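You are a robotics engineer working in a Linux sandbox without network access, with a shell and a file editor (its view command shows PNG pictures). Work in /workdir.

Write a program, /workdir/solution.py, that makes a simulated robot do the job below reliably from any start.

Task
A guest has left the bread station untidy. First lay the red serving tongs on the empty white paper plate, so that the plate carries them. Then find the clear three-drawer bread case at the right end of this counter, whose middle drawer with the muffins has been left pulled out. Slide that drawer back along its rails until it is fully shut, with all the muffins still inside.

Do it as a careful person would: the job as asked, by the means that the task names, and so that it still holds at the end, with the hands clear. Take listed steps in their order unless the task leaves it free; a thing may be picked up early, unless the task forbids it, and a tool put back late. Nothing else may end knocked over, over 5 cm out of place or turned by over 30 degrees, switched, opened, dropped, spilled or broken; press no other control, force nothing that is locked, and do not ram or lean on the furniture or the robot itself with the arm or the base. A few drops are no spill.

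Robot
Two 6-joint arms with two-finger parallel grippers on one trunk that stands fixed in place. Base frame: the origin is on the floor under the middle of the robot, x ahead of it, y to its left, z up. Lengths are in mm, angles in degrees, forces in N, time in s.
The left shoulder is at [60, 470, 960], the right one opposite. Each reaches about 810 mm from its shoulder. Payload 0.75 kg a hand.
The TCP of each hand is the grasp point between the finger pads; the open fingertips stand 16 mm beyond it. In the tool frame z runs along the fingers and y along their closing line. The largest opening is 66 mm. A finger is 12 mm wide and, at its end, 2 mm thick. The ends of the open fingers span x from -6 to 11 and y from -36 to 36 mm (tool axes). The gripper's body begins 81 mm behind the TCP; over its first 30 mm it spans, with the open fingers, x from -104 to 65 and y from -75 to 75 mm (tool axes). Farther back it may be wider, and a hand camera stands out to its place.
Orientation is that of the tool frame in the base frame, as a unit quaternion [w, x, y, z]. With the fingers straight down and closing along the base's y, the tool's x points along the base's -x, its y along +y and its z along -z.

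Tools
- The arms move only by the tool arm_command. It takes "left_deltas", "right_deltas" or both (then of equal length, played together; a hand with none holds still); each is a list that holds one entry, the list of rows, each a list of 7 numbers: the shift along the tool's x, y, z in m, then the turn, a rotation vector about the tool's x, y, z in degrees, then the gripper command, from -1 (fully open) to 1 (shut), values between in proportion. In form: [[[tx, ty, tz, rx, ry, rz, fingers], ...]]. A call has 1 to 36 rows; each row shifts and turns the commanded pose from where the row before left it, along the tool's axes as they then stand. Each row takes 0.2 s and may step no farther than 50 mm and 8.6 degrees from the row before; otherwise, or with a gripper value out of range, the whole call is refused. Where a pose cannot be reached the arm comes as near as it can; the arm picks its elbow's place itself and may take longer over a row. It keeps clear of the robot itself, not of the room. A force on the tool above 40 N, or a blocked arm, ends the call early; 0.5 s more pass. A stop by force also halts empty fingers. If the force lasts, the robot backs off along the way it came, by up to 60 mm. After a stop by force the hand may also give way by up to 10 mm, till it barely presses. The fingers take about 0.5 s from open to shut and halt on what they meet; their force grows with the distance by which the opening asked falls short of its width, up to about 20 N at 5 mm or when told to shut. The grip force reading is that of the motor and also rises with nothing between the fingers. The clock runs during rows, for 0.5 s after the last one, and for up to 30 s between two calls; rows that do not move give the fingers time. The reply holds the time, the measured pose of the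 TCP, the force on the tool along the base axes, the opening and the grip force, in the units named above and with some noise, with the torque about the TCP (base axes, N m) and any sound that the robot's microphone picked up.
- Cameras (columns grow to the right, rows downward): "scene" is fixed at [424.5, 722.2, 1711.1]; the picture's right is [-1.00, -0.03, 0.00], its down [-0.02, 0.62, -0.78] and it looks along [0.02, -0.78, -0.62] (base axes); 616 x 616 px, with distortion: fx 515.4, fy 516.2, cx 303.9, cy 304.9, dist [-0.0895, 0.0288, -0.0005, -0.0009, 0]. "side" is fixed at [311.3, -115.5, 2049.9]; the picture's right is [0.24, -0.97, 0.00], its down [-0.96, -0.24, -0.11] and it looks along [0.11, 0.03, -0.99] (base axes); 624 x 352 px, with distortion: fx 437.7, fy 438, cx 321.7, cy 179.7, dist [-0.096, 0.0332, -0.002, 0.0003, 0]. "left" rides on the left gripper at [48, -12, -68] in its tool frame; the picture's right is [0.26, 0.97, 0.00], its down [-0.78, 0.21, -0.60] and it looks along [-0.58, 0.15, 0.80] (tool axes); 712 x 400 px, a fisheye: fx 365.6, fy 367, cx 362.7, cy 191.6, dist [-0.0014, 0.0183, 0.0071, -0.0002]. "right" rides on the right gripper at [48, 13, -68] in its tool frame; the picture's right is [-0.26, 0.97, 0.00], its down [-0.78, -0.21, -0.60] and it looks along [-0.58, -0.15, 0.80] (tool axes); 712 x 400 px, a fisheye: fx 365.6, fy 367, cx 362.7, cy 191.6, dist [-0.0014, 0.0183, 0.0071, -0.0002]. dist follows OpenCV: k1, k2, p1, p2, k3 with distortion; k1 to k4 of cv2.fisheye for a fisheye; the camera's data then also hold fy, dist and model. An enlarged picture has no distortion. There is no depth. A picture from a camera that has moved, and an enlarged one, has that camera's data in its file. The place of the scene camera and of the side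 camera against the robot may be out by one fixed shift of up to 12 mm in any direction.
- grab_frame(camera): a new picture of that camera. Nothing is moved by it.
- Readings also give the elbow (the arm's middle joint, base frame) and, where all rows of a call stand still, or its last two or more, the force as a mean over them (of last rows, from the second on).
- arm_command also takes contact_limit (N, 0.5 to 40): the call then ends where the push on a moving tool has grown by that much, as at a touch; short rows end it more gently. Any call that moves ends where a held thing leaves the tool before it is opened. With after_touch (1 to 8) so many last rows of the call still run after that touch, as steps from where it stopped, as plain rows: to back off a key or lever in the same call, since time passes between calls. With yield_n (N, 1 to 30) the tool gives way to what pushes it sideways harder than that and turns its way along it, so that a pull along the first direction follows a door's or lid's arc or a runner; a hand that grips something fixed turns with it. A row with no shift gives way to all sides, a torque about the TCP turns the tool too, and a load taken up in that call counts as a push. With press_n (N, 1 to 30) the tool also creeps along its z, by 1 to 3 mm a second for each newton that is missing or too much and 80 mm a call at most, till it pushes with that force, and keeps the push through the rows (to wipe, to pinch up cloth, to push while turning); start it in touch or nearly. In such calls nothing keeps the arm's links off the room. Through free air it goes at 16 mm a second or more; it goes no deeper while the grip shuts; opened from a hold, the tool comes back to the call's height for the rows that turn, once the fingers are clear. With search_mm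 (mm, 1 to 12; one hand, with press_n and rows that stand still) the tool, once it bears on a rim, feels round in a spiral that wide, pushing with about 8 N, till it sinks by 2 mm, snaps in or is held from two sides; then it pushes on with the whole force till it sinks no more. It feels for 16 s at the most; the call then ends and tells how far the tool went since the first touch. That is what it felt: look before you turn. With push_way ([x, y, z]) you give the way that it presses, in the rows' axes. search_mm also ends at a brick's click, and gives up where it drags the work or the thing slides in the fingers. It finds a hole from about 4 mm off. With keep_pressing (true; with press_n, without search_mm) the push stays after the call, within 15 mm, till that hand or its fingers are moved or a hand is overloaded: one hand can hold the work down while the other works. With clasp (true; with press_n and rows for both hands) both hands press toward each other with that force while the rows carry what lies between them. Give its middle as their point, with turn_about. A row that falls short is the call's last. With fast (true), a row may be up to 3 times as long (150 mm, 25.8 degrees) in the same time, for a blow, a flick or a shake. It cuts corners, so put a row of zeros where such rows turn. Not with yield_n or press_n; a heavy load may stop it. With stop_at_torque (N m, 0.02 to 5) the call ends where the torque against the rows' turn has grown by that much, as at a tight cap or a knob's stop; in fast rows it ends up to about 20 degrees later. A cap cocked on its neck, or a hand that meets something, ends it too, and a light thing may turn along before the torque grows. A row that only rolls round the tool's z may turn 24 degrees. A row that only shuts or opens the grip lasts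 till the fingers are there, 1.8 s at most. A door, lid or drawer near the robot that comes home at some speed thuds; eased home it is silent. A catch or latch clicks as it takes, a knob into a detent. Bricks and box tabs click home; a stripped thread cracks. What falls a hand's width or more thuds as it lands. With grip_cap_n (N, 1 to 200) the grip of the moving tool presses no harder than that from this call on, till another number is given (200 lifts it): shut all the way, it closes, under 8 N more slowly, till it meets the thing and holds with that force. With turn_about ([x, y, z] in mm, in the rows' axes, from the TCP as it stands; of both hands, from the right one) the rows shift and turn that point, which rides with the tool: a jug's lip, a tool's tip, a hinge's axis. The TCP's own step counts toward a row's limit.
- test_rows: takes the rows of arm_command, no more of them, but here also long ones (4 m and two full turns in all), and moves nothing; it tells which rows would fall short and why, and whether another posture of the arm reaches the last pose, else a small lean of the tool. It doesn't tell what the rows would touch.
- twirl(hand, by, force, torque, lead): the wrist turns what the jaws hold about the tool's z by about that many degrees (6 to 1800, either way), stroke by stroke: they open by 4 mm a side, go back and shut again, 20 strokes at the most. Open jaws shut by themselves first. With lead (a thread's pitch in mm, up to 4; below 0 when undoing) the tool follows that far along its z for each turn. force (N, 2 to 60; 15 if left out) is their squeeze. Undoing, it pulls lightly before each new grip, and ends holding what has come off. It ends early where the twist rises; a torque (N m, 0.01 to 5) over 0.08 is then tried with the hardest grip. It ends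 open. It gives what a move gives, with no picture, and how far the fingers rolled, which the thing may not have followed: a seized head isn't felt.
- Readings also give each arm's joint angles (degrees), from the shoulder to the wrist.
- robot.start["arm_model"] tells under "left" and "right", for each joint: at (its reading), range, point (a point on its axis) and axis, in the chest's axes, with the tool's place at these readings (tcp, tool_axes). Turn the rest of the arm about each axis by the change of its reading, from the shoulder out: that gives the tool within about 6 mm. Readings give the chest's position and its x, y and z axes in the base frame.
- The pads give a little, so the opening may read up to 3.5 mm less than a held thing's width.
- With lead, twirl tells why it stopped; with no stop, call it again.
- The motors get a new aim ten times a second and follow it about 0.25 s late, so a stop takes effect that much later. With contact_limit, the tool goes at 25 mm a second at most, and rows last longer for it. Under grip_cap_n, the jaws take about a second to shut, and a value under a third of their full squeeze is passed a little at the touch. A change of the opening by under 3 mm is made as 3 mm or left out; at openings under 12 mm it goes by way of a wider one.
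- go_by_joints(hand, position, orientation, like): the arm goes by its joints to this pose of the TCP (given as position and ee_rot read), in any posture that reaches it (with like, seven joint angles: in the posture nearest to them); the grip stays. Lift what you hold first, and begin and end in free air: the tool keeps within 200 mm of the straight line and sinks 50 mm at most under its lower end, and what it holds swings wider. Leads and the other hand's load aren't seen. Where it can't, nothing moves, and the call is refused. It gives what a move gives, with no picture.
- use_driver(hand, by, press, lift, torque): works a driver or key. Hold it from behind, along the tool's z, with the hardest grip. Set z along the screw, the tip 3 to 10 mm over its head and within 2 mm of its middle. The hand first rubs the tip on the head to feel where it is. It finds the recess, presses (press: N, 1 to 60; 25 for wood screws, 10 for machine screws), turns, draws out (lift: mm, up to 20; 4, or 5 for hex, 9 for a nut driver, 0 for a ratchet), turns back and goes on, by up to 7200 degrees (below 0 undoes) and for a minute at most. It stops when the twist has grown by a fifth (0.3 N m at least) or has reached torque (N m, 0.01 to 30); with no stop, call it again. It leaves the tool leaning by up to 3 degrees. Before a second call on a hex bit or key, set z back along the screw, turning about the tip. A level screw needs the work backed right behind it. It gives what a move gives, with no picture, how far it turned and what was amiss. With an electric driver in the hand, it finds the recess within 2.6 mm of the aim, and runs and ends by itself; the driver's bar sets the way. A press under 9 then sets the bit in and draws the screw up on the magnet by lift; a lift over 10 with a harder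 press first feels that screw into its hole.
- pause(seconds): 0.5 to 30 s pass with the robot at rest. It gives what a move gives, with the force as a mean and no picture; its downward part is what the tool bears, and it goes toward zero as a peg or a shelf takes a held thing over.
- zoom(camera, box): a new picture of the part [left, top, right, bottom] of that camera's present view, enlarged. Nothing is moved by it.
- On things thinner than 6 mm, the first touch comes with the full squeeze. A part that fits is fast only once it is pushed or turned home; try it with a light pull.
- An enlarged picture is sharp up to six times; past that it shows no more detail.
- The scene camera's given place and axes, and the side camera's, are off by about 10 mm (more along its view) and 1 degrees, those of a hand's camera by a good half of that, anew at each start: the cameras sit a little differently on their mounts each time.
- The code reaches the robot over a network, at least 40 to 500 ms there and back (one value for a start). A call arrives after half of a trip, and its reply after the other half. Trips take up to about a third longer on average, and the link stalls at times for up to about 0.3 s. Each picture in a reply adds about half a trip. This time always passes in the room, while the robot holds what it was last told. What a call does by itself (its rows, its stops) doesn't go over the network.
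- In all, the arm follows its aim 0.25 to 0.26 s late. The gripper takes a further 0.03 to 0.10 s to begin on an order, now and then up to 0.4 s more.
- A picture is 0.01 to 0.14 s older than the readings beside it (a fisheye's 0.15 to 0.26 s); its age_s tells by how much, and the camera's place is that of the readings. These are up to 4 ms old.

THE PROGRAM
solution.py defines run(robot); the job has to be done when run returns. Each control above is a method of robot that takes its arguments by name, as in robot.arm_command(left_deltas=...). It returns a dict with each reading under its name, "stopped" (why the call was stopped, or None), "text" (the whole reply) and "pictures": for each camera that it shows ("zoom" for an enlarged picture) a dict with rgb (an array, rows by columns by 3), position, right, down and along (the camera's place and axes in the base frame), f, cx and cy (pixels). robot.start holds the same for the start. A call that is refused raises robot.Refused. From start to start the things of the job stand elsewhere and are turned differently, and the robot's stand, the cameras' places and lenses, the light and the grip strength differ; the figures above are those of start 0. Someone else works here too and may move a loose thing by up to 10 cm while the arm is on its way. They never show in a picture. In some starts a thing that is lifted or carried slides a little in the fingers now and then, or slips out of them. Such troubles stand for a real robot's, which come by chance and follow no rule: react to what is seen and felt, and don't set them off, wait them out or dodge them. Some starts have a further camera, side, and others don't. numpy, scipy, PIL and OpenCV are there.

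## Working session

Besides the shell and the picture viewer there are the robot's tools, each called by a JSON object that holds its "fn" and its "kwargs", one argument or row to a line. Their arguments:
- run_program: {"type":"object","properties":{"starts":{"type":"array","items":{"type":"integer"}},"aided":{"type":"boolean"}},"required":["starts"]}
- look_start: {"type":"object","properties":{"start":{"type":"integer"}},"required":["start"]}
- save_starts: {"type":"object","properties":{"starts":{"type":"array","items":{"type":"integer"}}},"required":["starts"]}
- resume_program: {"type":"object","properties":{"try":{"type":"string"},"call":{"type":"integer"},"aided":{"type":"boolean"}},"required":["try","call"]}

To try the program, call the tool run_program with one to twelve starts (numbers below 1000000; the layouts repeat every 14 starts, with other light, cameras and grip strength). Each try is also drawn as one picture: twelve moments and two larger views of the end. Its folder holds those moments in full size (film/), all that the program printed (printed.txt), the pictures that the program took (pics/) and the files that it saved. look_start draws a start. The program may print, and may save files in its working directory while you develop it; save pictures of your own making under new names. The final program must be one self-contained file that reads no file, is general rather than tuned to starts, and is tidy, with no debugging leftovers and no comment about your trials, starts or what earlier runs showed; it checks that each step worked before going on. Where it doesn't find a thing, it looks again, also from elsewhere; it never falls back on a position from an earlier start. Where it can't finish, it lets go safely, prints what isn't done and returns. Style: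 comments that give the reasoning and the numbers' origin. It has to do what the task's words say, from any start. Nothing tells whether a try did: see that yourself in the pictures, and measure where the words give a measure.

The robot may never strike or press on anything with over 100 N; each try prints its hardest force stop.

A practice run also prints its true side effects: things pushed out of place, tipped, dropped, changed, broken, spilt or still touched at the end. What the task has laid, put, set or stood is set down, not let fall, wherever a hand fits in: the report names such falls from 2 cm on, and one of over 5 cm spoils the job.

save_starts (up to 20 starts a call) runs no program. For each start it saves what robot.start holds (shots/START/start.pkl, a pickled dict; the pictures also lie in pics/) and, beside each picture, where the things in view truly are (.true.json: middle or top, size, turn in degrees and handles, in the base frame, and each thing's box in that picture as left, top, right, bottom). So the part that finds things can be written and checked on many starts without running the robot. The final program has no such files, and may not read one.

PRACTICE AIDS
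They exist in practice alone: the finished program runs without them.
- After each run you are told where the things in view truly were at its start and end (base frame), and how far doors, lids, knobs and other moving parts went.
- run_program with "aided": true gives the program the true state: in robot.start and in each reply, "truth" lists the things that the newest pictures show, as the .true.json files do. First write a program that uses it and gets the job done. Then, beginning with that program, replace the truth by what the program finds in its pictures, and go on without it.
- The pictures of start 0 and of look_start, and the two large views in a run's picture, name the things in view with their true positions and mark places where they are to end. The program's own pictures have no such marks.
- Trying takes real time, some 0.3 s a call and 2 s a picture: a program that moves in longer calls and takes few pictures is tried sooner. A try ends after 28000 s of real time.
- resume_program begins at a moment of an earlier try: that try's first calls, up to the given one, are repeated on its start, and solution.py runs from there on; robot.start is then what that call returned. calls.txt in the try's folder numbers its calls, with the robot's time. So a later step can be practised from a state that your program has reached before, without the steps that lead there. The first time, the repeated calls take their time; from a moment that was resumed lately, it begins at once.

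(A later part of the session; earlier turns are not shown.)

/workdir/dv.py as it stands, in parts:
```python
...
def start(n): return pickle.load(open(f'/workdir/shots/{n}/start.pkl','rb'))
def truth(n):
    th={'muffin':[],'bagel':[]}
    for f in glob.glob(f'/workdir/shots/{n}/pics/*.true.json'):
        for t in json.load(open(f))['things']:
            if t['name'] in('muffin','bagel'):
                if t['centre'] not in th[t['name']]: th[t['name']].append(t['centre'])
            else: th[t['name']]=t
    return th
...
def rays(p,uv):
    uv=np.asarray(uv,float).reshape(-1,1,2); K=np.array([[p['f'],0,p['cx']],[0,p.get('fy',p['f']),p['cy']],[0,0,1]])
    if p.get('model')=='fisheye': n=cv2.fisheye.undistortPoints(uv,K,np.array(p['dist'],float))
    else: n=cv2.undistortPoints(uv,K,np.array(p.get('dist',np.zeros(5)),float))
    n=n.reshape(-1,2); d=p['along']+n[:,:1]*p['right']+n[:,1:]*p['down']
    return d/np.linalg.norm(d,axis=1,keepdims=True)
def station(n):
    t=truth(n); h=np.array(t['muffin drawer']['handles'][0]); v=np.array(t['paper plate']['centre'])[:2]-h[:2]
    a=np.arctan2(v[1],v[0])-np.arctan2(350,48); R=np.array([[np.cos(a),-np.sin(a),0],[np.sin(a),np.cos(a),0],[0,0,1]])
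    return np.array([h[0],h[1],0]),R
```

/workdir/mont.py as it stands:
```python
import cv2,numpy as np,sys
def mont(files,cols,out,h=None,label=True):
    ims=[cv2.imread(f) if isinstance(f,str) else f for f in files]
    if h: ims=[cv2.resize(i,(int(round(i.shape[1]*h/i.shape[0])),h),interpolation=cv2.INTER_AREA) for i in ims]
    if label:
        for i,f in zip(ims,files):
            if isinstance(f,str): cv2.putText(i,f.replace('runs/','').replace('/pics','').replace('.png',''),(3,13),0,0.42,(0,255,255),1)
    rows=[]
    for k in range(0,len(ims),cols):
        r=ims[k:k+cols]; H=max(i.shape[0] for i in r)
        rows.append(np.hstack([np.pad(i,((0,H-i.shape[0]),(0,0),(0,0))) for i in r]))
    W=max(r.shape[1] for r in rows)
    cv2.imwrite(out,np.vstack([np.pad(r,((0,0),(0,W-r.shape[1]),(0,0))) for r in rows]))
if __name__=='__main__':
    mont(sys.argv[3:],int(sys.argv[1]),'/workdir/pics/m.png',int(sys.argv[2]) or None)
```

```bash
mkdir -p /workdir/src; cd /workdir/src; cat > a_head.py <<'E'
"""Tidy the bread station: lay the tongs on the paper plate, then shut the muffin drawer.

Lengths are in mm, angles in degrees, forces in N; positions are in the base frame.

A fixed camera gives the lay of the counter, but is off by 2 to 4 cm as a whole. The hand camera,
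calibrated on the fingertips in its own picture, guides the grasp. Where the tongs then are, by
the arm and by the fixed camera, ties the two together for the way to the plate.
"""
from dataclasses import dataclass

import cv2
import numpy as np
from scipy.optimize import least_squares
from scipy.spatial.transform import Rotation

UP = np.array([0.0, 0.0, 1.0])

# Sizes of the station's things, measured in rectified pictures.
COUNTER_Z = 865.0
PLATE_RADIUS = 108.0
PLATE_RIM_Z = COUNTER_Z + 17.0
HOLDER_HALF = 55.0                  # the orange holder behind the plate is square
HOLDER_TOP_Z = COUNTER_Z + 180.0
MUFFIN_Z = COUNTER_Z + 258.0        # where a muffin's cap is widest
MUFFIN_PITCH = (88.0, 92.0)         # between rows (along the rails) and between columns
MUFFIN_RADIUS = 38.0
PANE_AHEAD = 52.0                   # from the front row's middle to the drawer's clear front
HANDLE_Z = COUNTER_Z + 231.0

# The tongs' frame: x runs from the hinge towards the blades, z is up when they lie on their side.
# Its origin is the grip point, near their centre of weight, where they are 42 mm wide and so
# leave 12 mm on either side in the open hand.
HINGE_X = -110.0
TONGS_MIDDLE_X = 11.0
TONGS_Z = COUNTER_Z + 15.0          # they rest on the 30 mm high hinge knobs and blades
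TONGS_SPREAD = 7.0                  # each arm swings in by this angle when they are squeezed shut


class Trouble(Exception):
    """A step can't be finished; the message says what isn't done."""


def unit(angle):
    """The level unit vector(s) at this heading."""
    a = np.radians(angle)
    return np.stack([np.cos(a), np.sin(a), np.zeros_like(a)], axis=-1)


def heading_of(vector):
    return np.degrees(np.arctan2(vector[..., 1], vector[..., 0]))


def wrap(angle):
    return (angle + 180.0) % 360.0 - 180.0


def turned(angle):
    """The rotation matrix for a turn about the vertical."""
    return Rotation.from_euler("z", angle, degrees=True).as_matrix()


E
cat > b_see.py <<'E'
# ---------------------------------------------------------------------------------------------
# Pictures

# Things are searched for in plan views: pictures redrawn as seen from straight above, with
# 2 mm cells, over all of the counter that either arm can reach. Rows run along x, columns along y.
CELL = 2.0
PLAN_X = np.arange(200.0, 900.0, CELL)
PLAN_Y = np.arange(-900.0, 800.0, CELL)


def smooth(image, sigma):
    return cv2.GaussianBlur(np.asarray(image, np.float32), (0, 0), sigma)


def ramp(value, low, high):
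    """0 at low, 1 at high, even in between."""
    return np.clip((value - low) / (high - low), 0.0, 1.0).astype(np.float32)


class View:
    """One picture with its camera, freed of its colour cast."""

    def __init__(self, picture):
        self.origin = np.array(picture["position"], float)
        self.axes = np.array([picture[k] for k in ("right", "down", "along")], float)
        self.focal = np.array([picture["f"], picture.get("fy", picture["f"])], float)
        self.centre = np.array([picture["cx"], picture["cy"]], float)
        self.dist = np.array(picture.get("dist", np.zeros(5)), float)
        self.fisheye = picture.get("model") == "fisheye"

        # The bright, nearly colourless pixels are the counter and the plate: make them grey.
        rgb = smooth(picture["rgb"], 0.6) + 1.0
        sample = rgb[::3, ::3].reshape(-1, 3)
        level = sample.mean(axis=1)
        pale = np.ptp(sample, axis=1) < 0.3 * level
        pale &= level >= np.percentile(level[pale] if pale.any() else level, 60)
        grey = sample[pale] if pale.any() else np.full((1, 3), 150.0)
        self.rgb = rgb * np.median(grey.mean(axis=1, keepdims=True) / grey, axis=0).astype(np.float32)
        self.size = np.array(rgb.shape[1::-1])
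        self.light = self.rgb.mean(axis=2) / np.float32(np.median(grey))    # 1 on the counter

        r, g, b = cv2.split(self.rgb)
        self.strength = (r - b) / (r + b + 12.0)    # 0 for grey; 12 keeps dark grain out of it
        # The hue stays the same where a thin part blends with grey. It is about 0.03 for the
        # tongs, 0.24 for the holder, 0.35 for the dark muffins and 0.6 for the light ones.
        self.hue = (g - b) / np.maximum(r - b, 4.0)

    def red(self):
        return ramp(self.strength, 0.12, 0.36) * ramp(self.hue, 0.19, 0.12) * ramp(self.hue, -0.3, -0.15)

    def robot(self):
        """The robot is dark and colourless. What it covers counts as unseen, not as absent."""
        return ramp(self.light, 0.55, 0.42) * ramp(self.strength, 0.25, 0.15)

    def pixels(self, points):
        """Column and row of each point; far outside the picture for one behind the camera."""
        c = (np.asarray(points, float) - self.origin) @ self.axes.T
        off = np.maximum(np.hypot(c[..., 0], c[..., 1]), 1e-9)
        angle = np.arctan2(off, c[..., 2])
        k = self.dist
        if self.fisheye:
            a2 = np.minimum(angle, 1.5) ** 2
            radius = angle * (1 + a2 * (k[0] + a2 * (k[1] + a2 * (k[2] + a2 * k[3]))))
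        else:
            # The tangential terms come to a fraction of a pixel and are left out.
            radius = np.tan(np.minimum(angle, 1.4))
            r2 = np.minimum(radius, 1.5) ** 2
            radius = radius * (1 + r2 * (k[0] + r2 * (k[1] + r2 * k[4])))
        return c[..., :2] * (radius / off)[..., None] * self.focal + self.centre

    def plan(self, z, *images):
        """Plan views of these images on the level z, and which cells the picture covers."""
        x, y = np.meshgrid(PLAN_X, PLAN_Y, indexing="ij")
        uv = self.pixels(np.stack([x, y, np.full_like(x, z)], axis=-1)).astype(np.float32)
        inside = ((uv >= 1) & (uv <= self.size - 2)).all(axis=-1)
        return [cv2.remap(np.asarray(i, np.float32), uv, None, cv2.INTER_LINEAR) * inside
                for i in images] + [inside]


def stencil(half):
    """The x and y offsets of the cells of a square kernel that reaches this far."""
    steps = np.arange(-int(half / CELL), int(half / CELL) + 1) * CELL
    return np.meshgrid(steps, steps, indexing="ij")


def correlate(image, kernel):
    return cv2.filter2D(image, -1, kernel.astype(np.float32), borderType=cv2.BORDER_CONSTANT)


def peak(score, z):
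    """The best score of a plan view and its place."""
    i, j = np.unravel_index(np.argmax(score), score.shape)
    return float(score[i, j]), np.array([PLAN_X[i], PLAN_Y[j], z])


def slopes(view, z):
    """Plan views of the direction in which the picture brightens, 1 long at any clear edge."""
    light, inside = view.plan(z, view.light)
    level = smooth(np.log(light + 0.1), 0.9)
    gx, gy = np.gradient(level)
    # 1.2 % a cell is a little over the grain; the picture's own border is no edge.
    scale = cv2.erode(inside.astype(np.uint8), np.ones((9, 9), np.uint8)) / np.sqrt(gx ** 2 + gy ** 2 + 0.012 ** 2)
    return (gx * scale).astype(np.float32), (gy * scale).astype(np.float32)


def find_plate(view):
    """(score, centre): a circle of the plate's size that is brighter inside than out."""
    gx, gy = slopes(view, PLATE_RIM_Z)
    x, y = stencil(PLATE_RADIUS + 15)
    radius = np.maximum(np.hypot(x, y), 1.0)
    found = []
    for scale in (0.97, 0.985, 1.0, 1.015, 1.03):   # the camera's distance is uncertain by 2 %
        ring = np.exp(-0.5 * ((radius - scale * PLATE_RADIUS) / 1.5) ** 2)
        ring /= ring.sum()
        found.append(peak(-correlate(gx, ring * x / radius) - correlate(gy, ring * y / radius), PLATE_RIM_Z))
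    return max(found, key=lambda f: f[0])


def find_edge(view, plate):
    """(score, point, heading) of the counter's front edge; the heading points into the counter.

    It is the long straight line, 4 to 26 cm before the plate's middle, behind which it is brighter.
    """
    gx, gy = slopes(view, COUNTER_Z)
    depth, along = np.meshgrid(np.arange(-260.0, -40.0, CELL), np.arange(-450.0, 500.0, 5.0), indexing="ij")
    found = []
    for heading in np.arange(-20.0, 20.1, 0.25):
        inward, left = unit(heading), unit(heading + 90)
        p = plate + depth[..., None] * inward + along[..., None] * left
        rows, columns = (p[..., 0] - PLAN_X[0]) / CELL, (p[..., 1] - PLAN_Y[0]) / CELL
        step = cv2.remap(np.float32(gx * inward[0] + gy * inward[1]), np.float32(columns), np.float32(rows),
                         cv2.INTER_LINEAR)
        score = (np.maximum(step, 0) ** 3).mean(axis=1)
        found.append((float(score.max()), plate + depth[np.argmax(score), 0] * inward, float(heading)))
    return max(found, key=lambda f: f[0])


def find_holder(view, plate, heading):
    """(score, foot's centre) of the orange holder: the upright box that best fills the orange."""
    orange = ramp(view.strength, 0.4, 0.55) * ramp(view.hue, 0.33, 0.29) * ramp(view.hue, 0.05, 0.12)
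    orange, _ = view.plan(COUNTER_Z, orange)
    # Seen on the counter's level, the box reaches from its foot to the shadow of its top.
    square = np.array([[a, b, 0.0] for a in (-1, 1) for b in (-1, 1)]) @ turned(heading).T * HOLDER_HALF
    grow = (view.origin[2] - COUNTER_Z) / (view.origin[2] - HOLDER_TOP_Z)
    lean = (plate + 170 * unit(heading) - view.origin) * (grow - 1)
    outline = np.vstack([square, square * grow + lean])[:, :2]
    half = int(np.abs(outline).max() / CELL) + 12
    shape = np.zeros((2 * half + 1, 2 * half + 1), np.uint8)
    cv2.fillConvexPoly(shape, cv2.convexHull(np.int32(outline[:, ::-1] / CELL + half + 0.5)), 1)
    kernel = 2.0 * shape - cv2.dilate(shape, np.ones((17, 17), np.uint8))
    return peak(correlate(orange, kernel / shape.sum()), COUNTER_Z)


def find_muffins(view, heading):
    """(score, middle of the front row, heading of the rails): rows of four, light and dark in turn."""
    baked = ramp(view.strength, 0.13, 0.22) * ramp(view.hue, 0.24, 0.3)
    light, dark, _ = view.plan(MUFFIN_Z, baked * ramp(view.hue, 0.48, 0.56) * ramp(view.light, 0.45, 0.6),
                               baked * ramp(view.hue, 0.5, 0.44) * ramp(view.light, 0.8, 0.65))
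    x, y = stencil(280)
    found = []
    for angle in heading + np.arange(-4.0, 4.1, 2.0):
        inward, left = unit(angle), unit(angle + 90)
        u, v = x * inward[0] + y * inward[1], x * left[0] + y * left[1]
        fields = np.zeros((2,) + x.shape)
        # The case hides the third row from most sides, so it counts for little.
        for row, weight in enumerate((1.0, 0.8, 0.2)):
            for column in range(4):
                cap = np.hypot(u - row * MUFFIN_PITCH[0], v - (column - 1.5) * MUFFIN_PITCH[1]) < MUFFIN_RADIUS
                fields[(row + column) % 2] += weight * cap
        fields /= fields[0].sum()
        for a, b in ((light, dark), (dark, light)):
            # Both kinds must be in their places: bagels or wood alone give no score.
            score = np.minimum(correlate(a - b, fields[0]) - correlate(a, fields[1]) * 0.3,
                               correlate(b - a, fields[1]) - correlate(b, fields[0]) * 0.3)
            found.append(peak(score, MUFFIN_Z) + (float(angle),))
    return max(found, key=lambda f: f[0])


E
cd ..; cat > t5.py <<'E'
from dv import *
import time,sys
exec(open('src/a_head.py').read()+open('src/b_see.py').read())
np.set_printoptions(precision=0,suppress=True,linewidth=200)
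cam=sys.argv[1]
for n in range(int(sys.argv[2]),int(sys.argv[3])):
    s=start(n); o,R=station(n); yaw=heading_of(R[:,0]); t0=time.time()
    v=View(s['pictures'][cam]); f=lambda p:((p-o)@R)[:2]
    sp,pl=find_plate(v); e=f(pl)-[48,350]
    se,ep,eh=find_edge(v,pl); sh,ho=find_holder(v,pl,eh); sm,mu,mh=find_muffins(v,eh)
    print(n,'plate %.2f'%sp,e,'edge %.2f'%se,(f(ep)-e)[:1],'%.1f'%(eh-yaw),'holder %.2f'%sh,f(ho)-e,'muf %.2f'%sm,f(mu)-[88,0],f(mu)-[88,0]-e,'%.1f'%(mh-yaw),'%.1fs'%(time.time()-t0))
E
python3 t5.py scene 0 40
```

```text
0 plate 0.95 [ 18. -19.] edge 0.88 [-66.] -0.9 holder 0.86 [231. 259.] muf 0.91 [ 11. -33.] [ -7. -14.] -0.9 1.9s
1 plate 0.96 [ 9. 15.] edge 0.84 [-60.] -0.1 holder 0.91 [221. 259.] muf 0.76 [ 5. 10.] [-4. -5.] -0.1 2.0s
2 plate 0.96 [ 2. 19.] edge 0.77 [-66.] -0.7 holder 0.86 [227. 273.] muf 0.83 [-1. 27.] [-3.  8.] -0.7 1.9s
3 plate 0.97 [ 32. -12.] edge 0.92 [-64.] 0.8 holder 0.86 [224. 284.] muf 0.86 [36. -4.] [4. 8.] 0.8 1.8s
4 plate 0.54 [   4. -679.] edge 0.43 [-80.] 0.3 holder 0.66 [ 207. 1089.] muf 0.77 [-10.  34.] [-15. 713.] 0.3 2.0s
5 plate 0.92 [-9. 17.] edge 0.78 [-74.] -0.5 holder 0.54 [238. 313.] muf 0.89 [-11.   4.] [ -2. -12.] -0.5 1.9s
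6 plate 0.83 [ 1. -8.] edge 0.91 [-68.] -0.4 holder 0.88 [218. 283.] muf 0.85 [-5.  4.] [-6. 12.] -0.4 1.9s
7 plate 0.95 [ 3. -8.] edge 0.84 [-64.] 0.6 holder 0.79 [226. 288.] muf 0.85 [6. 7.] [ 3. 14.] 0.6 2.0s
8 plate 0.96 [-28.   1.] edge 0.98 [-62.] -0.1 holder 0.87 [220. 285.] muf 0.73 [-25.  19.] [ 3. 18.] -0.1 2.0s
9 plate 0.96 [  2. -21.] edge 0.89 [-62.] 1.2 holder 0.86 [224. 290.] muf 0.84 [13. -1.] [11. 20.] 1.2 1.8s
10 plate 0.94 [ -3. -40.] edge 0.96 [-62.] -0.5 holder 0.88 [228. 277.] muf 0.86 [ -4. -38.] [-1.  2.] -0.5 1.8s
11 plate 0.96 [1. 4.] edge 0.85 [-60.] 0.4 holder 0.87 [224. 281.] muf 0.84 [ 2. 20.] [ 1. 17.] 0.4 1.7s
12 plate 0.96 [ 14. -47.] edge 0.93 [-64.] -0.2 holder 0.88 [232. 271.] muf 0.86 [ 15. -59.] [  1. -12.] -0.2 2.0s
13 plate 0.95 [25. -3.] edge 0.84 [-68.] 0.1 holder 0.84 [230. 277.] muf 0.81 [26. -3.] [ 1. -0.] 0.1 1.9s
14 plate 0.97 [  4. -13.] edge 0.96 [-62.] 0.8 holder 0.88 [229. 287.] muf 0.82 [17. -6.] [13.  7.] 0.8 1.8s
15 plate 0.96 [16.  1.] edge 0.78 [-70.] -0.3 holder 0.83 [231. 272.] muf 0.84 [8. 4.] [-8.  3.] -0.3 1.9s
16 plate 0.95 [-8.  3.] edge 0.80 [-64.] -0.4 holder 0.86 [221. 284.] muf 0.82 [-11.  21.] [-3. 18.] 1.6 1.9s
17 plate 0.96 [0. 6.] edge 0.87 [-60.] -0.8 holder 0.88 [222. 278.] muf 0.85 [-4. 16.] [-4. 10.] -0.8 1.9s
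18 plate 0.97 [  6. -19.] edge 0.87 [-62.] -0.5 holder 0.87 [229. 271.] muf 0.89 [  6. -21.] [ 0. -3.] -0.5 1.9s
19 plate 0.96 [-17.  15.] edge 0.84 [-66.] -0.0 holder 0.86 [225. 283.] muf 0.79 [-18.  29.] [-0. 14.] 2.0 1.9s
20 plate 0.94 [ 24. -75.] edge 0.97 [-62.] -0.7 holder 0.92 [222. 271.] muf 0.71 [ 18. -97.] [ -6. -22.] -0.7 1.9s
21 plate 0.96 [ 8. -5.] edge 0.94 [-60.] 0.4 holder 0.88 [220. 282.] muf 0.84 [ 7. 13.] [-1. 18.] 0.4 1.8s
22 plate 0.97 [-30.   5.] edge 0.89 [-62.] -1.3 holder 0.89 [224. 277.] muf 0.82 [-33.   9.] [-3.  4.] -1.3 1.9s
23 plate 0.97 [-8. 17.] edge 0.90 [-70.] -0.3 holder 0.84 [224. 284.] muf 0.77 [-17.  35.] [-9. 18.] -0.3 1.9s
24 plate 0.95 [  8. -15.] edge 0.93 [-62.] -0.0 holder 0.91 [221. 268.] muf 0.75 [  8. -15.] [-0.  0.] -0.0 1.9s
25 plate 0.95 [15.  1.] edge 0.94 [-76.] 1.2 holder 0.54 [230. 305.] muf 0.91 [21.  3.] [6. 2.] 1.2 1.9s
26 plate 0.96 [  8. -16.] edge 0.85 [-64.] 0.1 holder 0.90 [224. 277.] muf 0.83 [ 10. -18.] [ 2. -2.] 0.1 1.9s
27 plate 0.95 [7. 5.] edge 0.99 [-62.] 1.1 holder 0.86 [226. 284.] muf 0.85 [16. 13.] [9. 8.] 1.1 1.6s
28 plate 0.95 [-2.  3.] edge 0.87 [-62.] -0.9 holder 0.86 [217. 278.] muf 0.85 [-13.  19.] [-11.  16.] -0.9 1.9s
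29 plate 0.96 [-14.  -5.] edge 0.78 [-66.] -0.1 holder 0.86 [228. 281.] muf 0.82 [-10.   1.] [5. 7.] 1.9 1.8s
30 plate 0.95 [ 4. -1.] edge 0.80 [-64.] -0.2 holder 0.87 [223. 269.] muf 0.83 [1. 1.] [-3.  2.] -0.2 1.9s
31 plate 0.96 [-12.   0.] edge 0.87 [-66.] -0.5 holder 0.88 [224. 278.] muf 0.86 [-12.   6.] [0. 6.] -0.5 1.8s
32 plate 0.96 [-9.  7.] edge 0.99 [-62.] -0.2 holder 0.87 [223. 279.] muf 0.82 [-10.  16.] [-0.  9.] -0.2 1.4s
33 plate 0.96 [-42.  -4.] edge 0.85 [-76.] -0.0 holder 0.68 [224. 305.] muf 0.86 [-39.  -2.] [3. 2.] -0.0 1.5s
34 plate 0.94 [14.  2.] edge 0.90 [-74.] -0.7 holder 0.56 [232. 324.] muf 0.91 [10. -6.] [-4. -8.] -0.7 1.9s
35 plate 0.97 [22. -4.] edge 0.86 [-70.] 0.9 holder 0.88 [228. 278.] muf 0.82 [27. -4.] [4. 0.] 0.9 1.7s
36 plate 0.96 [ -2. -19.] edge 0.92 [-64.] -0.6 holder 0.90 [232. 259.] muf 0.84 [ -1. -41.] [  1. -22.] -0.6 1.9s
37 plate 0.96 [ -8. -31.] edge 0.95 [-62.] -0.8 holder 0.89 [222. 280.] muf 0.75 [ -9. -29.] [-1.  2.] -0.8 1.7s
38 plate 0.96 [2. 8.] edge 0.95 [-60.] -0.5 holder 0.84 [215. 284.] muf 0.79 [-5. 32.] [-7. 24.] -0.5 1.5s
39 plate 0.96 [ 10. -21.] edge 0.99 [-62.] 0.7 holder 0.86 [222. 283.] muf 0.75 [ 14. -12.] [5. 9.] 0.7 2.0s
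```

```bash
cd /workdir/src; cat > c_tongs.py <<'E'
# ---------------------------------------------------------------------------------------------
# The tongs in a picture

# Sections through an arm's red parts: distance from the hinge, distance from the middle line,
# half thickness and half height. Bare steel lies between the sleeve and the blade.
SLEEVE = [(19, 7.5, 2.6, 8.5), (55, 11.7, 2.6, 8.3), (91, 16.0, 2.6, 8.0), (127, 20.2, 2.6, 7.8), (163, 24.5, 2.6, 7.5)]
BLADE = [(208, 30.0, 2.0, 4.5), (226, 32.2, 2.5, 11.0), (242, 33.8, 2.5, 14.0), (256, 33.8, 2.0, 10.5), (263, 33.5, 1.0, 3.0)]


def tongs_parts(closing=0.0):
    """The red of the tongs as convex pieces of 16 points each, their arms swung in by closing."""
    ring = unit(np.arange(8) * 45.0 + 22.5)
    parts = []
    for side in (1, -1):
        swing = turned(-side * closing)
        for sections in (SLEEVE, BLADE):
            loops = [np.array([s, side * y, 0]) + ring[:, [2, 0, 1]] * [0, thick, high] / ring[0, 0]
                     for s, y, thick, high in sections]
            parts += [np.vstack(pair) @ swing.T for pair in zip(loops, loops[1:])]
        parts.append(np.vstack([8.3 * ring + [0, 0, side * z] for z in (10.5, 14.5)]))     # hinge knob
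    parts.append(np.vstack([7.5 * ring + [-13, 0, z] for z in (-1.5, 1.5)]))               # hanging ring
    return np.array(parts) + [HINGE_X, 0, 0]


@dataclass
class Tongs:
    """Where the tongs were seen, and how well."""
    place: np.ndarray
    axes: np.ndarray
    match: float = 0.0      # overlap of the red that is seen with the red that is expected
    seen: float = 0.0       # share of their length that is in view and uncovered

    @property
    def heading(self):
        return float(heading_of(self.axes[:, 0]))

    @property
    def middle(self):
        return self.place + TONGS_MIDDLE_X * self.axes[:, 0]


def tongs_guesses(view, count):
    """The likeliest places of open tongs lying on the counter, from a search over all headings."""
    red, _ = view.plan(TONGS_Z, smooth(view.red(), 1.0))
    red = np.minimum(smooth(red, 1.5) * 2.5, 1.0)   # thin from above, broad from aside: count both alike
    parts = tongs_parts()
    half = int(175 / CELL)
    found = []
    for heading in np.arange(-180.0, 180.0, 4.0):
        shape = np.zeros((2 * half + 1, 2 * half + 1), np.uint8)
        for part in parts @ turned(heading).T:
            cv2.fillConvexPoly(shape, cv2.convexHull(np.int32(part[:, 1::-1] / CELL + half + 0.5)), 1)
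        # Red must lie on the arms and not 12 to 24 mm beside them, as it does in a broad patch.
        away = cv2.distanceTransform(1 - shape, cv2.DIST_L2, 3) * CELL
        beside = (away > 12) & (away < 24)
        found.append(peak(correlate(red, shape / shape.sum() - beside / beside.sum()), TONGS_Z) + (heading,))
    guesses = []
    for _, place, heading in sorted(found, key=lambda f: -f[0]):
        if all(abs(wrap(heading - g.heading)) > 25 or np.linalg.norm(place - g.place) > 40 for g in guesses):
            guesses.append(Tongs(place, turned(heading)))
    return guesses[:count]


def fit_tongs(view, guess, slack, closing=0.0, blurs=(8.0, 4.0, 1.5)):
    """Move the model from a guess till its outline covers the red in the picture.

    slack is how far the guess may be off: (sideways, in height, in tilt, in heading). Both outlines
    are blurred, first much and then little (in mm), which draws the model in from afar.
    """
    parts = tongs_parts(closing)
    red, free = view.red(), 1.0 - view.robot()
    reach = view.focal[0] / np.linalg.norm(guess.place - view.origin)   # pixels a millimetre
    spread = np.array([slack[0], slack[0], slack[1], slack[2], slack[2], slack[3]], float)

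    def pose(x):
        return guess.place + x[:3], Rotation.from_rotvec(x[3:], degrees=True).as_matrix() @ guess.axes

    def outline(x, corner, shape, shrink):
        place, axes = pose(x)
        # Drawn twice as fine and then averaged, so that it follows steps of under a pixel.
        canvas = np.zeros((2 * shape[0], 2 * shape[1]), np.uint8)
        uv = (view.pixels(parts @ axes.T + place) - corner + 0.5) * 2 / shrink - 0.5
        for part in np.int32(np.clip(uv, -4000, 4000) * 16):
            cv2.fillConvexPoly(canvas, cv2.convexHull(part), 255, cv2.LINE_8, 4)
        return cv2.resize(canvas, shape[::-1], interpolation=cv2.INTER_AREA).astype(np.float32) / 255

    x = np.zeros(6)
    for blur in blurs:
        sigma = max(blur * reach, 1.0)
        shrink = max(1, int(sigma / 2))
        place, axes = pose(x)
        uv = view.pixels(parts @ axes.T + place).reshape(-1, 2)
        low = np.clip(uv.min(axis=0) - 3 * sigma - 4, 0, view.size).astype(int)
        cells = (np.clip(uv.max(axis=0) + 3 * sigma + 4, 0, view.size).astype(int) - low) // shrink
        if cells.min() < 4:
            return Tongs(*pose(x))
        window = np.s_[low[1]:low[1] + cells[1] * shrink, low[0]:low[0] + cells[0] * shrink]
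        want, known = (cv2.resize(i[window], tuple(cells), interpolation=cv2.INTER_AREA) for i in (red, free))
        # Being off by about the blur costs as much as 30 times the slack would.
        weight = 30.0 / np.sqrt((smooth(want * known, sigma / shrink) ** 2).sum() + 1e-3)

        def misfit(x):
            error = smooth((outline(x, low, want.shape, shrink) - want) * known, sigma / shrink)
            return np.concatenate([error[::2, ::2].ravel() * 2 * weight, x / spread])

        def gradient(x):
            steps = np.diag([0.5, 0.5, 0.5, 1.0, 1.0, 0.3]) * blur
            return np.array([(misfit(x + s) - misfit(x - s)) / (2 * s.sum()) for s in steps]).T

        x = least_squares(misfit, x, gradient, x_scale=blur, max_nfev=10, ftol=3e-3).x

    drawn = outline(x, low, want.shape, shrink)
    near = cv2.dilate(drawn, np.ones((3, 3), np.uint8), iterations=int(12 * reach / shrink) + 1)
    drawn, want = (smooth(i * known, sigma / shrink) for i in (drawn, want * near))
    match = (drawn * want).sum() / np.sqrt((drawn ** 2).sum() * (want ** 2).sum() + 1e-6)
    place, axes = pose(x)
    uv = view.pixels(parts.mean(axis=1) @ axes.T + place).astype(np.float32)
    seen = cv2.remap(np.maximum(free, red), uv[None], None, cv2.INTER_LINEAR).mean()
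    return Tongs(place, axes, float(match), float(seen))


E
cd ..; cat >> dv.py <<'E'
def overlay(ns,view,t,closing=0.,pad=25,h=300,full=False):
    im=np.clip(view.rgb,0,255).astype(np.uint8)[:,:,::-1].copy(); uv=view.pixels(ns['tongs_parts'](closing)@t.axes.T+t.place)
    lo=np.clip(uv.reshape(-1,2).min(0)-pad,0,view.size-20).astype(int); hi=np.clip(uv.reshape(-1,2).max(0)+pad,lo+20,view.size).astype(int)
    if full: lo=np.array([0,0]); hi=view.size
    k=min(h/(hi[1]-lo[1]),1.8*h/(hi[0]-lo[0])); im=cv2.resize(im[lo[1]:hi[1],lo[0]:hi[0]],None,fx=k,fy=k,interpolation=cv2.INTER_CUBIC)
    m=np.zeros(im.shape[:2],np.uint8)
    for p in uv: cv2.fillConvexPoly(m,cv2.convexHull(np.int32(np.clip((p-lo+.5)*k-.5,-9000,9000)*16)),255,8,4)
    cv2.drawContours(im,cv2.findContours(m,cv2.RETR_LIST,cv2.CHAIN_APPROX_NONE)[0],-1,(0,255,0),1)
    return im
def true_grip(t):
    a=np.radians(t['yaw']); return np.array(t['handles'][0])+15*np.array([np.cos(a),np.sin(a),0])
E
cat > t6.py <<'E'
from dv import *
import time,sys
exec(''.join(open('src/'+f).read() for f in('a_head.py','b_see.py','c_tongs.py')))
np.set_printoptions(precision=0,suppress=True,linewidth=200)
cam=sys.argv[1]
for n in range(int(sys.argv[2]),int(sys.argv[3])):
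    s=start(n); T=truth(n); t0=time.time()
    v=View(s['pictures'][cam]); e=find_plate(v)[1]-T['paper plate']['centre']; e[2]=0
    fs=[fit_tongs(v,g,(30,1,1,10)) for g in tongs_guesses(v,3)]
    g=true_grip(T['roll tongs'])
    print(n,' | '.join('m %.2f s %.2f %s %.1f'%(f.match,f.seen,(f.place-g-e)[:2],wrap(f.heading-T['roll tongs']['yaw'])) for f in fs),'%.1fs'%(time.time()-t0))
E
python3 t6.py scene 0 40
```

```text
0 m 0.97 s 0.89 [6. 7.] -1.6 | m 0.53 s 1.00 [81. 13.] 159.1 | m 0.51 s 1.00 [77. 33.] -169.0 3.4s
1 m 0.97 s 1.00 [-0. -1.] 0.4 | m 0.59 s 0.79 [-71. -23.] 167.8 | m 0.60 s 0.75 [-62. -41.] -160.9 3.4s
2 m 0.97 s 1.00 [ 3. -2.] -0.3 | m 0.54 s 1.00 [78. -2.] -168.9 | m 0.54 s 1.00 [ 74. -22.] 160.2 3.4s
3 m 0.96 s 0.79 [-7.  3.] -0.4 | m 0.66 s 0.93 [ 284. -730.] -29.6 | m 0.60 s 0.98 [ 228. -670.] 150.0 2.4s
4 m 0.97 s 0.90 [ 23. 689.] 0.1 | m 0.51 s 1.00 [ 36. 763.] -162.8 | m 0.49 s 1.00 [ 59. 750.] 162.4 2.7s
5 m 0.90 s 0.86 [-1.  3.] 0.9 | m 0.53 s 0.99 [ 264. -240.] 158.3 | m 0.62 s 0.65 [ 363. -180.] -30.9 2.3s
6 m 0.96 s 1.00 [-5.  2.] 1.1 | m 0.58 s 0.71 [-77. -43.] 163.5 | m 0.59 s 0.58 [-50. -55.] -158.2 3.1s
7 m 0.95 s 1.00 [-0. -1.] 0.7 | m 0.51 s 0.93 [79.  0.] -167.0 | m 0.54 s 0.99 [-22.   4.] 164.8 3.1s
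8 m 0.96 s 0.99 [-1. -5.] 1.0 | m 0.57 s 0.99 [  94. -464.] 111.0 | m 0.58 s 0.94 [-22.   3.] -164.7 3.2s
9 m 0.95 s 0.99 [-6. -3.] 0.6 | m 0.53 s 0.83 [-62.  49.] 166.0 | m 0.62 s 0.56 [-82.  36.] -161.6 3.3s
10 m 0.95 s 1.00 [3. 4.] -1.5 | m 0.57 s 0.95 [-14.  20.] -168.4 | m 0.53 s 1.00 [ 61. -47.] -169.1 3.3s
11 m 0.93 s 0.99 [ 1. -2.] 0.7 | m 0.55 s 0.97 [-53. -64.] 165.0 | m 0.57 s 0.91 [ 245. -518.] 39.7 2.5s
12 m 0.94 s 0.98 [-0.  7.] -0.7 | m 0.67 s 0.95 [ 322. -643.] -34.3 | m 0.62 s 0.95 [ 252. -564.] 146.0 3.0s
13 m 0.97 s 0.74 [0. 6.] 0.4 | m 0.67 s 0.94 [ 357. -707.] 40.3 | m 0.63 s 1.00 [ 290. -647.] -138.6 3.2s
14 m 0.95 s 0.99 [-3.  4.] 0.9 | m 0.52 s 1.00 [66. 35.] -162.9 | m 0.53 s 1.00 [74. 15.] 164.1 2.4s
15 m 0.95 s 1.00 [ 3. -0.] -0.6 | m 0.53 s 1.00 [-70. -21.] 163.6 | m 0.53 s 1.00 [-62. -42.] -163.1 3.0s
16 m 0.96 s 0.99 [ 3. -3.] -0.5 | m 0.51 s 1.00 [80. -2.] -168.1 | m 0.67 s 0.94 [ 240. -641.] 125.0 2.3s
17 m 0.96 s 0.99 [2. 2.] -1.8 | m 0.67 s 0.48 [-74.  44.] -164.4 | m 0.51 s 0.77 [-51.  54.] 163.2 2.3s
18 m 0.97 s 1.00 [5. 6.] -0.1 | m 0.54 s 1.00 [19. 79.] -163.7 | m 0.51 s 1.00 [37. 75.] 163.8 2.4s
19 m 0.95 s 1.00 [-1. -4.] 0.9 | m 0.54 s 1.00 [-43. -67.] 165.8 | m 0.69 s 0.89 [ 369. -634.] -111.9 2.6s
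20 m 0.96 s 1.00 [ 3. 11.] 1.0 | m 0.60 s 0.74 [-61. -31.] 165.8 | m 0.57 s 0.84 [-48. -50.] -160.2 3.3s
21 m 0.96 s 0.99 [-1. -4.] 0.2 | m 0.53 s 0.86 [77. -4.] -169.2 | m 0.55 s 0.98 [ 73. -25.] 161.6 3.3s
22 m 0.95 s 1.00 [ 6. -1.] -0.7 | m 0.54 s 1.00 [ 68. -46.] 162.6 | m 0.55 s 0.92 [ 76. -27.] -165.5 3.3s
23 m 0.94 s 1.00 [ 5. -4.] 0.1 | m 0.55 s 1.00 [ 274. -490.] 170.7 | m 0.48 s 1.00 [-67.  40.] -165.1 2.4s
24 m 0.96 s 1.00 [-0.  0.] -1.3 | m 0.49 s 1.00 [ 55. -55.] -173.5 | m 0.55 s 0.89 [ 37. -63.] 158.7 2.4s
25 m 0.89 s 0.90 [-3. -3.] 1.1 | m 0.57 s 1.00 [ 311. -114.] 13.1 | m 0.52 s 0.91 [ 261. -204.] 173.2 3.3s
26 m 0.95 s 1.00 [-3.  3.] -0.2 | m 0.51 s 0.84 [-67.  47.] 162.0 | m 0.62 s 0.53 [-84.  29.] -164.7 2.5s
27 m 0.96 s 0.99 [-5.  1.] 1.5 | m 0.50 s 1.00 [-8. 79.] -161.9 | m 0.51 s 0.99 [14. 77.] 165.7 3.1s
28 m 0.97 s 1.00 [ 4. -3.] -0.8 | m 0.54 s 1.00 [78.  1.] 159.6 | m 0.52 s 1.00 [74. 22.] -167.9 2.5s
29 m 0.95 s 1.00 [-2. -1.] 0.6 | m 0.53 s 1.00 [-64. -44.] -160.7 | m 0.54 s 0.91 [-78. -23.] 165.0 3.1s
30 m 0.97 s 1.00 [ 2. -0.] -0.1 | m 0.51 s 1.00 [75. -0.] -168.9 | m 0.53 s 0.84 [ 76. -24.] 160.4 3.3s
31 m 0.97 s 1.00 [-1.  6.] -1.2 | m 0.61 s 0.65 [-59.  62.] 164.0 | m 0.66 s 0.53 [-73.  44.] -164.8 3.4s
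32 m 0.93 s 0.99 [ 4. -2.] -0.3 | m 0.53 s 0.94 [ 161. -586.] -163.3 | m 0.69 s 0.96 [ 176. -715.] 31.2 2.4s
33 m 0.93 s 0.99 [-0. -0.] 0.1 | m 0.52 s 1.00 [-25. -73.] -164.7 | m 0.51 s 1.00 [-43. -66.] 164.8 3.1s
34 m 0.96 s 0.96 [3. 4.] 0.4 | m 0.51 s 0.96 [-50. -55.] -162.6 | m 0.50 s 1.00 [-63. -36.] 165.1 3.2s
35 m 0.97 s 1.00 [-1.  1.] -0.3 | m 0.55 s 0.85 [76.  1.] -169.0 | m 0.55 s 1.00 [ 71. -20.] 160.5 3.3s
36 m 0.96 s 1.00 [3. 8.] 0.2 | m 0.53 s 0.99 [ 66. -41.] 160.1 | m 0.56 s 0.95 [ 73. -19.] -167.2 3.3s
37 m 0.95 s 0.96 [3. 3.] -0.7 | m 0.59 s 0.93 [ 152. -665.] -57.8 | m 0.58 s 0.63 [-77.  49.] -164.2 3.4s
38 m 0.91 s 1.00 [-0. -7.] -1.1 | m 0.57 s 0.96 [ 128. -540.] -44.9 | m 0.64 s 0.98 [ 104. -647.] 136.3 3.4s
39 m 0.93 s 0.95 [-2. -0.] 0.9 | m 0.44 s 1.00 [ 183. -504.] 50.9 | m 0.59 s 1.00 [ 180. -457.] -146.6 3.3s
```

```bash
cd /workdir; cat > t7.py <<'E'
from dv import *
from mont import mont
exec(''.join(open('src/'+f).read() for f in('a_head.py','b_see.py','c_tongs.py')))
np.set_printoptions(precision=1,suppress=True,linewidth=200)
def q2m(q): return Rotation.from_quat([q[1],q[2],q[3],q[0]]).as_matrix()
ims=[]
for side in('left','right'):
  res=[]
  for n in range(40):
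    s=start(n); p=s['pictures'][side]; v=View(p); R=q2m(s[side+'_ee_rot']); P=np.array(s[side+'_position'])
    out=[]
    for sg in(-1,1):
        c=v.pixels(P+R@[5,34*sg,16]); a=v.pixels(P+R@[5,34*sg,18])-c; a/=np.linalg.norm(a)
        b=v.pixels(P+R@[7,34*sg,16])-c; b/=np.linalg.norm(b); d=a+b; d/=np.linalg.norm(d)
        lo=(c-55).astype(int); w=v.light[lo[1]:lo[1]+110,lo[0]:lo[0]+110]
        th,_=cv2.threshold(np.uint8(np.clip(w*150,0,255)),0,255,cv2.THRESH_OTSU); m=(w*150<th).astype(np.uint8)
        m=cv2.morphologyEx(m,cv2.MORPH_OPEN,np.ones((2,2)))
        k,lab,st,_=cv2.connectedComponentsWithStats(m); i=1+np.argmax(st[1:,4]); yy,xx=np.nonzero(lab==i); j=np.argmax(xx*d[0]+yy*d[1]); uv=lo+[xx[j],yy[j]]
        r=rays(p,uv)[0]@R; o=(p['position']-P)@R; X=o+r*(16-o[2])/r[2]; out+=[X[0],X[1]]
        if n<6:
            im=cv2.resize(p['rgb'][lo[1]:lo[1]+110,lo[0]:lo[0]+110,::-1],None,fx=2,fy=2,interpolation=cv2.INTER_CUBIC); cv2.circle(im,(int(xx[j]*2),int(yy[j]*2)),3,(0,255,0)); cv2.line(im,(110,110),tuple(int(x) for x in 110+d*30),(255,0,0)); ims.append(im)
    res.append(out)
  res=np.array(res); print(side,np.median(res,0),np.percentile(res,[10,90],axis=0), 'sep',np.percentile(res[:,3]-res[:,1],[10,50,90]),'dx',np.percentile(res[:,2]-res[:,0],[10,50,90]))
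mont(ims,8,'pics/m.png')
E
python3 t7.py
```

```text
left [ 10.7 -32.5   9.1  33.5] [[  5.3 -39.3   4.2  28.6]
 [ 22.3 -22.8  13.7  40.1]] sep [55.6 65.2 74.7] dx [-11.1  -0.4   0.7]
right [  9.1 -33.8  11.3  30.2] [[  6.2 -40.9   5.8  22.3]
 [ 23.7 -29.   22.3  38.5]] sep [53.7 64.4 73.4] dx [-12.9   0.5  15.3]
```

View /workdir/pics/m.png

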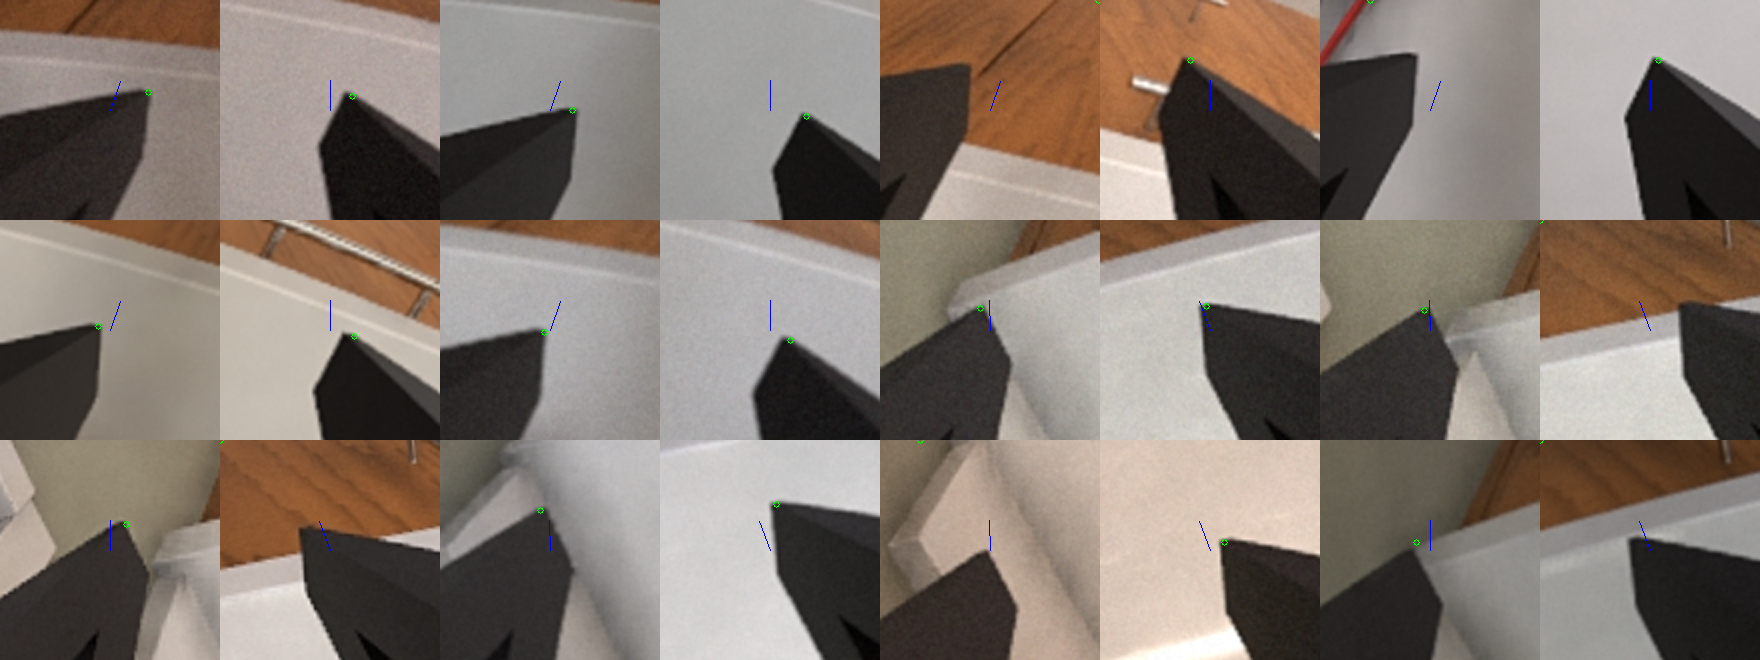

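```bash
cd /workdir; cat > t8.py <<'E'
from dv import *
from mont import mont
exec(''.join(open('src/'+f).read() for f in('a_head.py','b_see.py','c_tongs.py')))
np.set_printoptions(precision=1,suppress=True,linewidth=200)
def q2m(q): return Rotation.from_quat([q[1],q[2],q[3],q[0]]).as_matrix()
from scipy.ndimage import map_coordinates
from scipy.optimize import minimize
# outline of one finger (y>0): outer edge point, corner A, corner B, inner edge point
def pts(O):
    P=[];T=[]
    for sg in(1,-1):
        L=O*[1,sg,1]
        for a,b in zip(L,L[1:]):
            t=np.linspace(.12,.88,7)[:,None]; P.append(a+(b-a)*t); T.append(np.tile((b-a)/np.linalg.norm(b-a)*sg,(7,1)))
    return np.vstack(P),np.vstack(T)
class D:
    def __init__(s,n,side):
        st=start(n); s.p=st['pictures'][side]; s.v=View(s.p); s.R=q2m(st[side+'_ee_rot']); s.P=np.array(st[side+'_position']); s.g={}
        for b in(2.5,1.0):
            gy,gx=np.gradient(smooth(np.log(s.v.light+.1),b)); k=1/np.sqrt(gx**2+gy**2+(0.15/b)**2); s.g[b]=(gx*k,gy*k)
    def score(s,O,sh,b):
        P,T=pts(O); f=lambda X:s.v.pixels(s.P+X@s.R.T); t=f(P+T)-f(P); t/=np.linalg.norm(t,axis=1,keepdims=True)
        uv=f(P-sh[:,None,:]); c=[uv[...,1],uv[...,0]]
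        return (map_coordinates(s.g[b][0],c,order=1)*-t[:,1]+map_coordinates(s.g[b][1],c,order=1)*t[:,0]).mean(1)
    def fit(s,O):
        sh=np.zeros(3)
        for step,n,b in((1.25,12,2.5),(.3,5,1.0)):
            a=np.arange(-n,n+1)*step; G=np.stack(np.meshgrid(a,a,a),-1).reshape(-1,3)+sh; sc=s.score(O,G,b); sh=G[sc.argmax()]
        return sh,sc.max()
d=D(0,'left')
def back(uv,ax,val):
    r=rays(d.p,uv)[0]@d.R; o=(d.p['position']-d.P)@d.R+[0,-2,3]; return o+r*(val-o[ax])/r[ax]
print([back(u,2,16) for u in((261,100),(258,130),(493,157),(480,184))],back((225,195),1,-33),back((488,245),1,33),back((200,113),0,10),back((550,197),0,10))
O=np.array([[10,41,-2],[8.5,34,16],[0,33,16],[-4,33,-3.]])
Ds=[D(n,s) for n in range(40) for s in('left','right')]
for it in range(3):
    F=[x.fit(O) for x in Ds]; S=np.array([f[0] for f in F]); sc=np.array([f[1] for f in F])
    print(np.percentile(sc,[0,10,50,90]).round(2).tolist(),np.median(S,0),S.mean(0),S.std(0),S[::2].mean(0),S[1::2].mean(0))
    m=S.mean(0); 
    def mk(x): return np.array([[x[0],x[1],-2],[x[2],x[3],16],[x[4],33,16],[x[5],33,-3.]])
    x=minimize(lambda x:-np.mean([dd.score(mk(x),s[None],1.0 if it else 2.5)[0] for dd,s in zip(Ds[:30],S)]),[O[0,0],O[0,1],O[1,0],O[1,1],O[2,0],O[3,0]],method='Powell',options=dict(maxiter=3,xtol=.05)).x
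    O=mk(x); O[:,0]-=m[0]; print(O.tolist())
print(np.c_[S,sc*10][np.argsort(sc)[:5]], np.abs(S).max(0))
E
timeout 550 python3 t8.py
```

```text
[array([ 10.1, -30.9,  16. ]), array([  1.7, -30.7,  16. ]), array([ 9.9, 31.1, 16. ]), array([ 0.7, 31.3, 16. ])] [ -4.9 -33.   -3.7] [-6.9 33.  -0.4] [ 10.  -42.1   3.8] [10.  44.3  2.5]
[0.51, 0.55, 0.62, 0.7] [ 0.   0.3 -1. ] [-0.1  0.2 -0.9] [4.  2.9 4.9] [ 0.8  1.1 -1.6] [-0.9 -0.8 -0.2]
[[12.63413392799982, 40.48624721305734, -2.0], [8.313064740549711, 33.78978333413347, 16.0], [-1.057987314553979, 33.0, 16.0], [-4.193474573905913, 33.0, -3.0]]
[0.62, 0.71, 0.81, 0.86] [0.  0.3 0. ] [-0.1  0.1 -0.4] [4.  2.9 4.8] [ 0.6  1.1 -1.2] [-0.7 -0.9  0.4]
[[12.563498088977845, 40.547720891966726, -2.0], [8.598636986660695, 33.584552222217184, 16.0], [-0.9281315524900287, 33.0, 16.0], [-4.409744370562547, 33.0, -3.0]]
[0.63, 0.72, 0.82, 0.86] [0.  0.3 0.3] [-0.1  0.1 -0.1] [4.  2.9 4.8] [ 0.6  1.2 -0.9] [-0.7 -0.9  0.7]
[[12.631780004947796, 40.6723930674003, -2.0], [8.711892927263978, 33.42617325395189, 16.0], [-1.0249538247303476, 33.0, 16.0], [-4.404468391866183, 33.0, -3.0]]
[[-7.2  4.3 -5.   6.3]
 [-1.2  1.9 -5.   6.7]
 [ 1.9 -1.6 -1.2  6.7]
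 [ 0.9  1.9  1.2  6.8]
 [-1.2  5.  -3.8  6.9]] [13.2  7.8 10.9]
```

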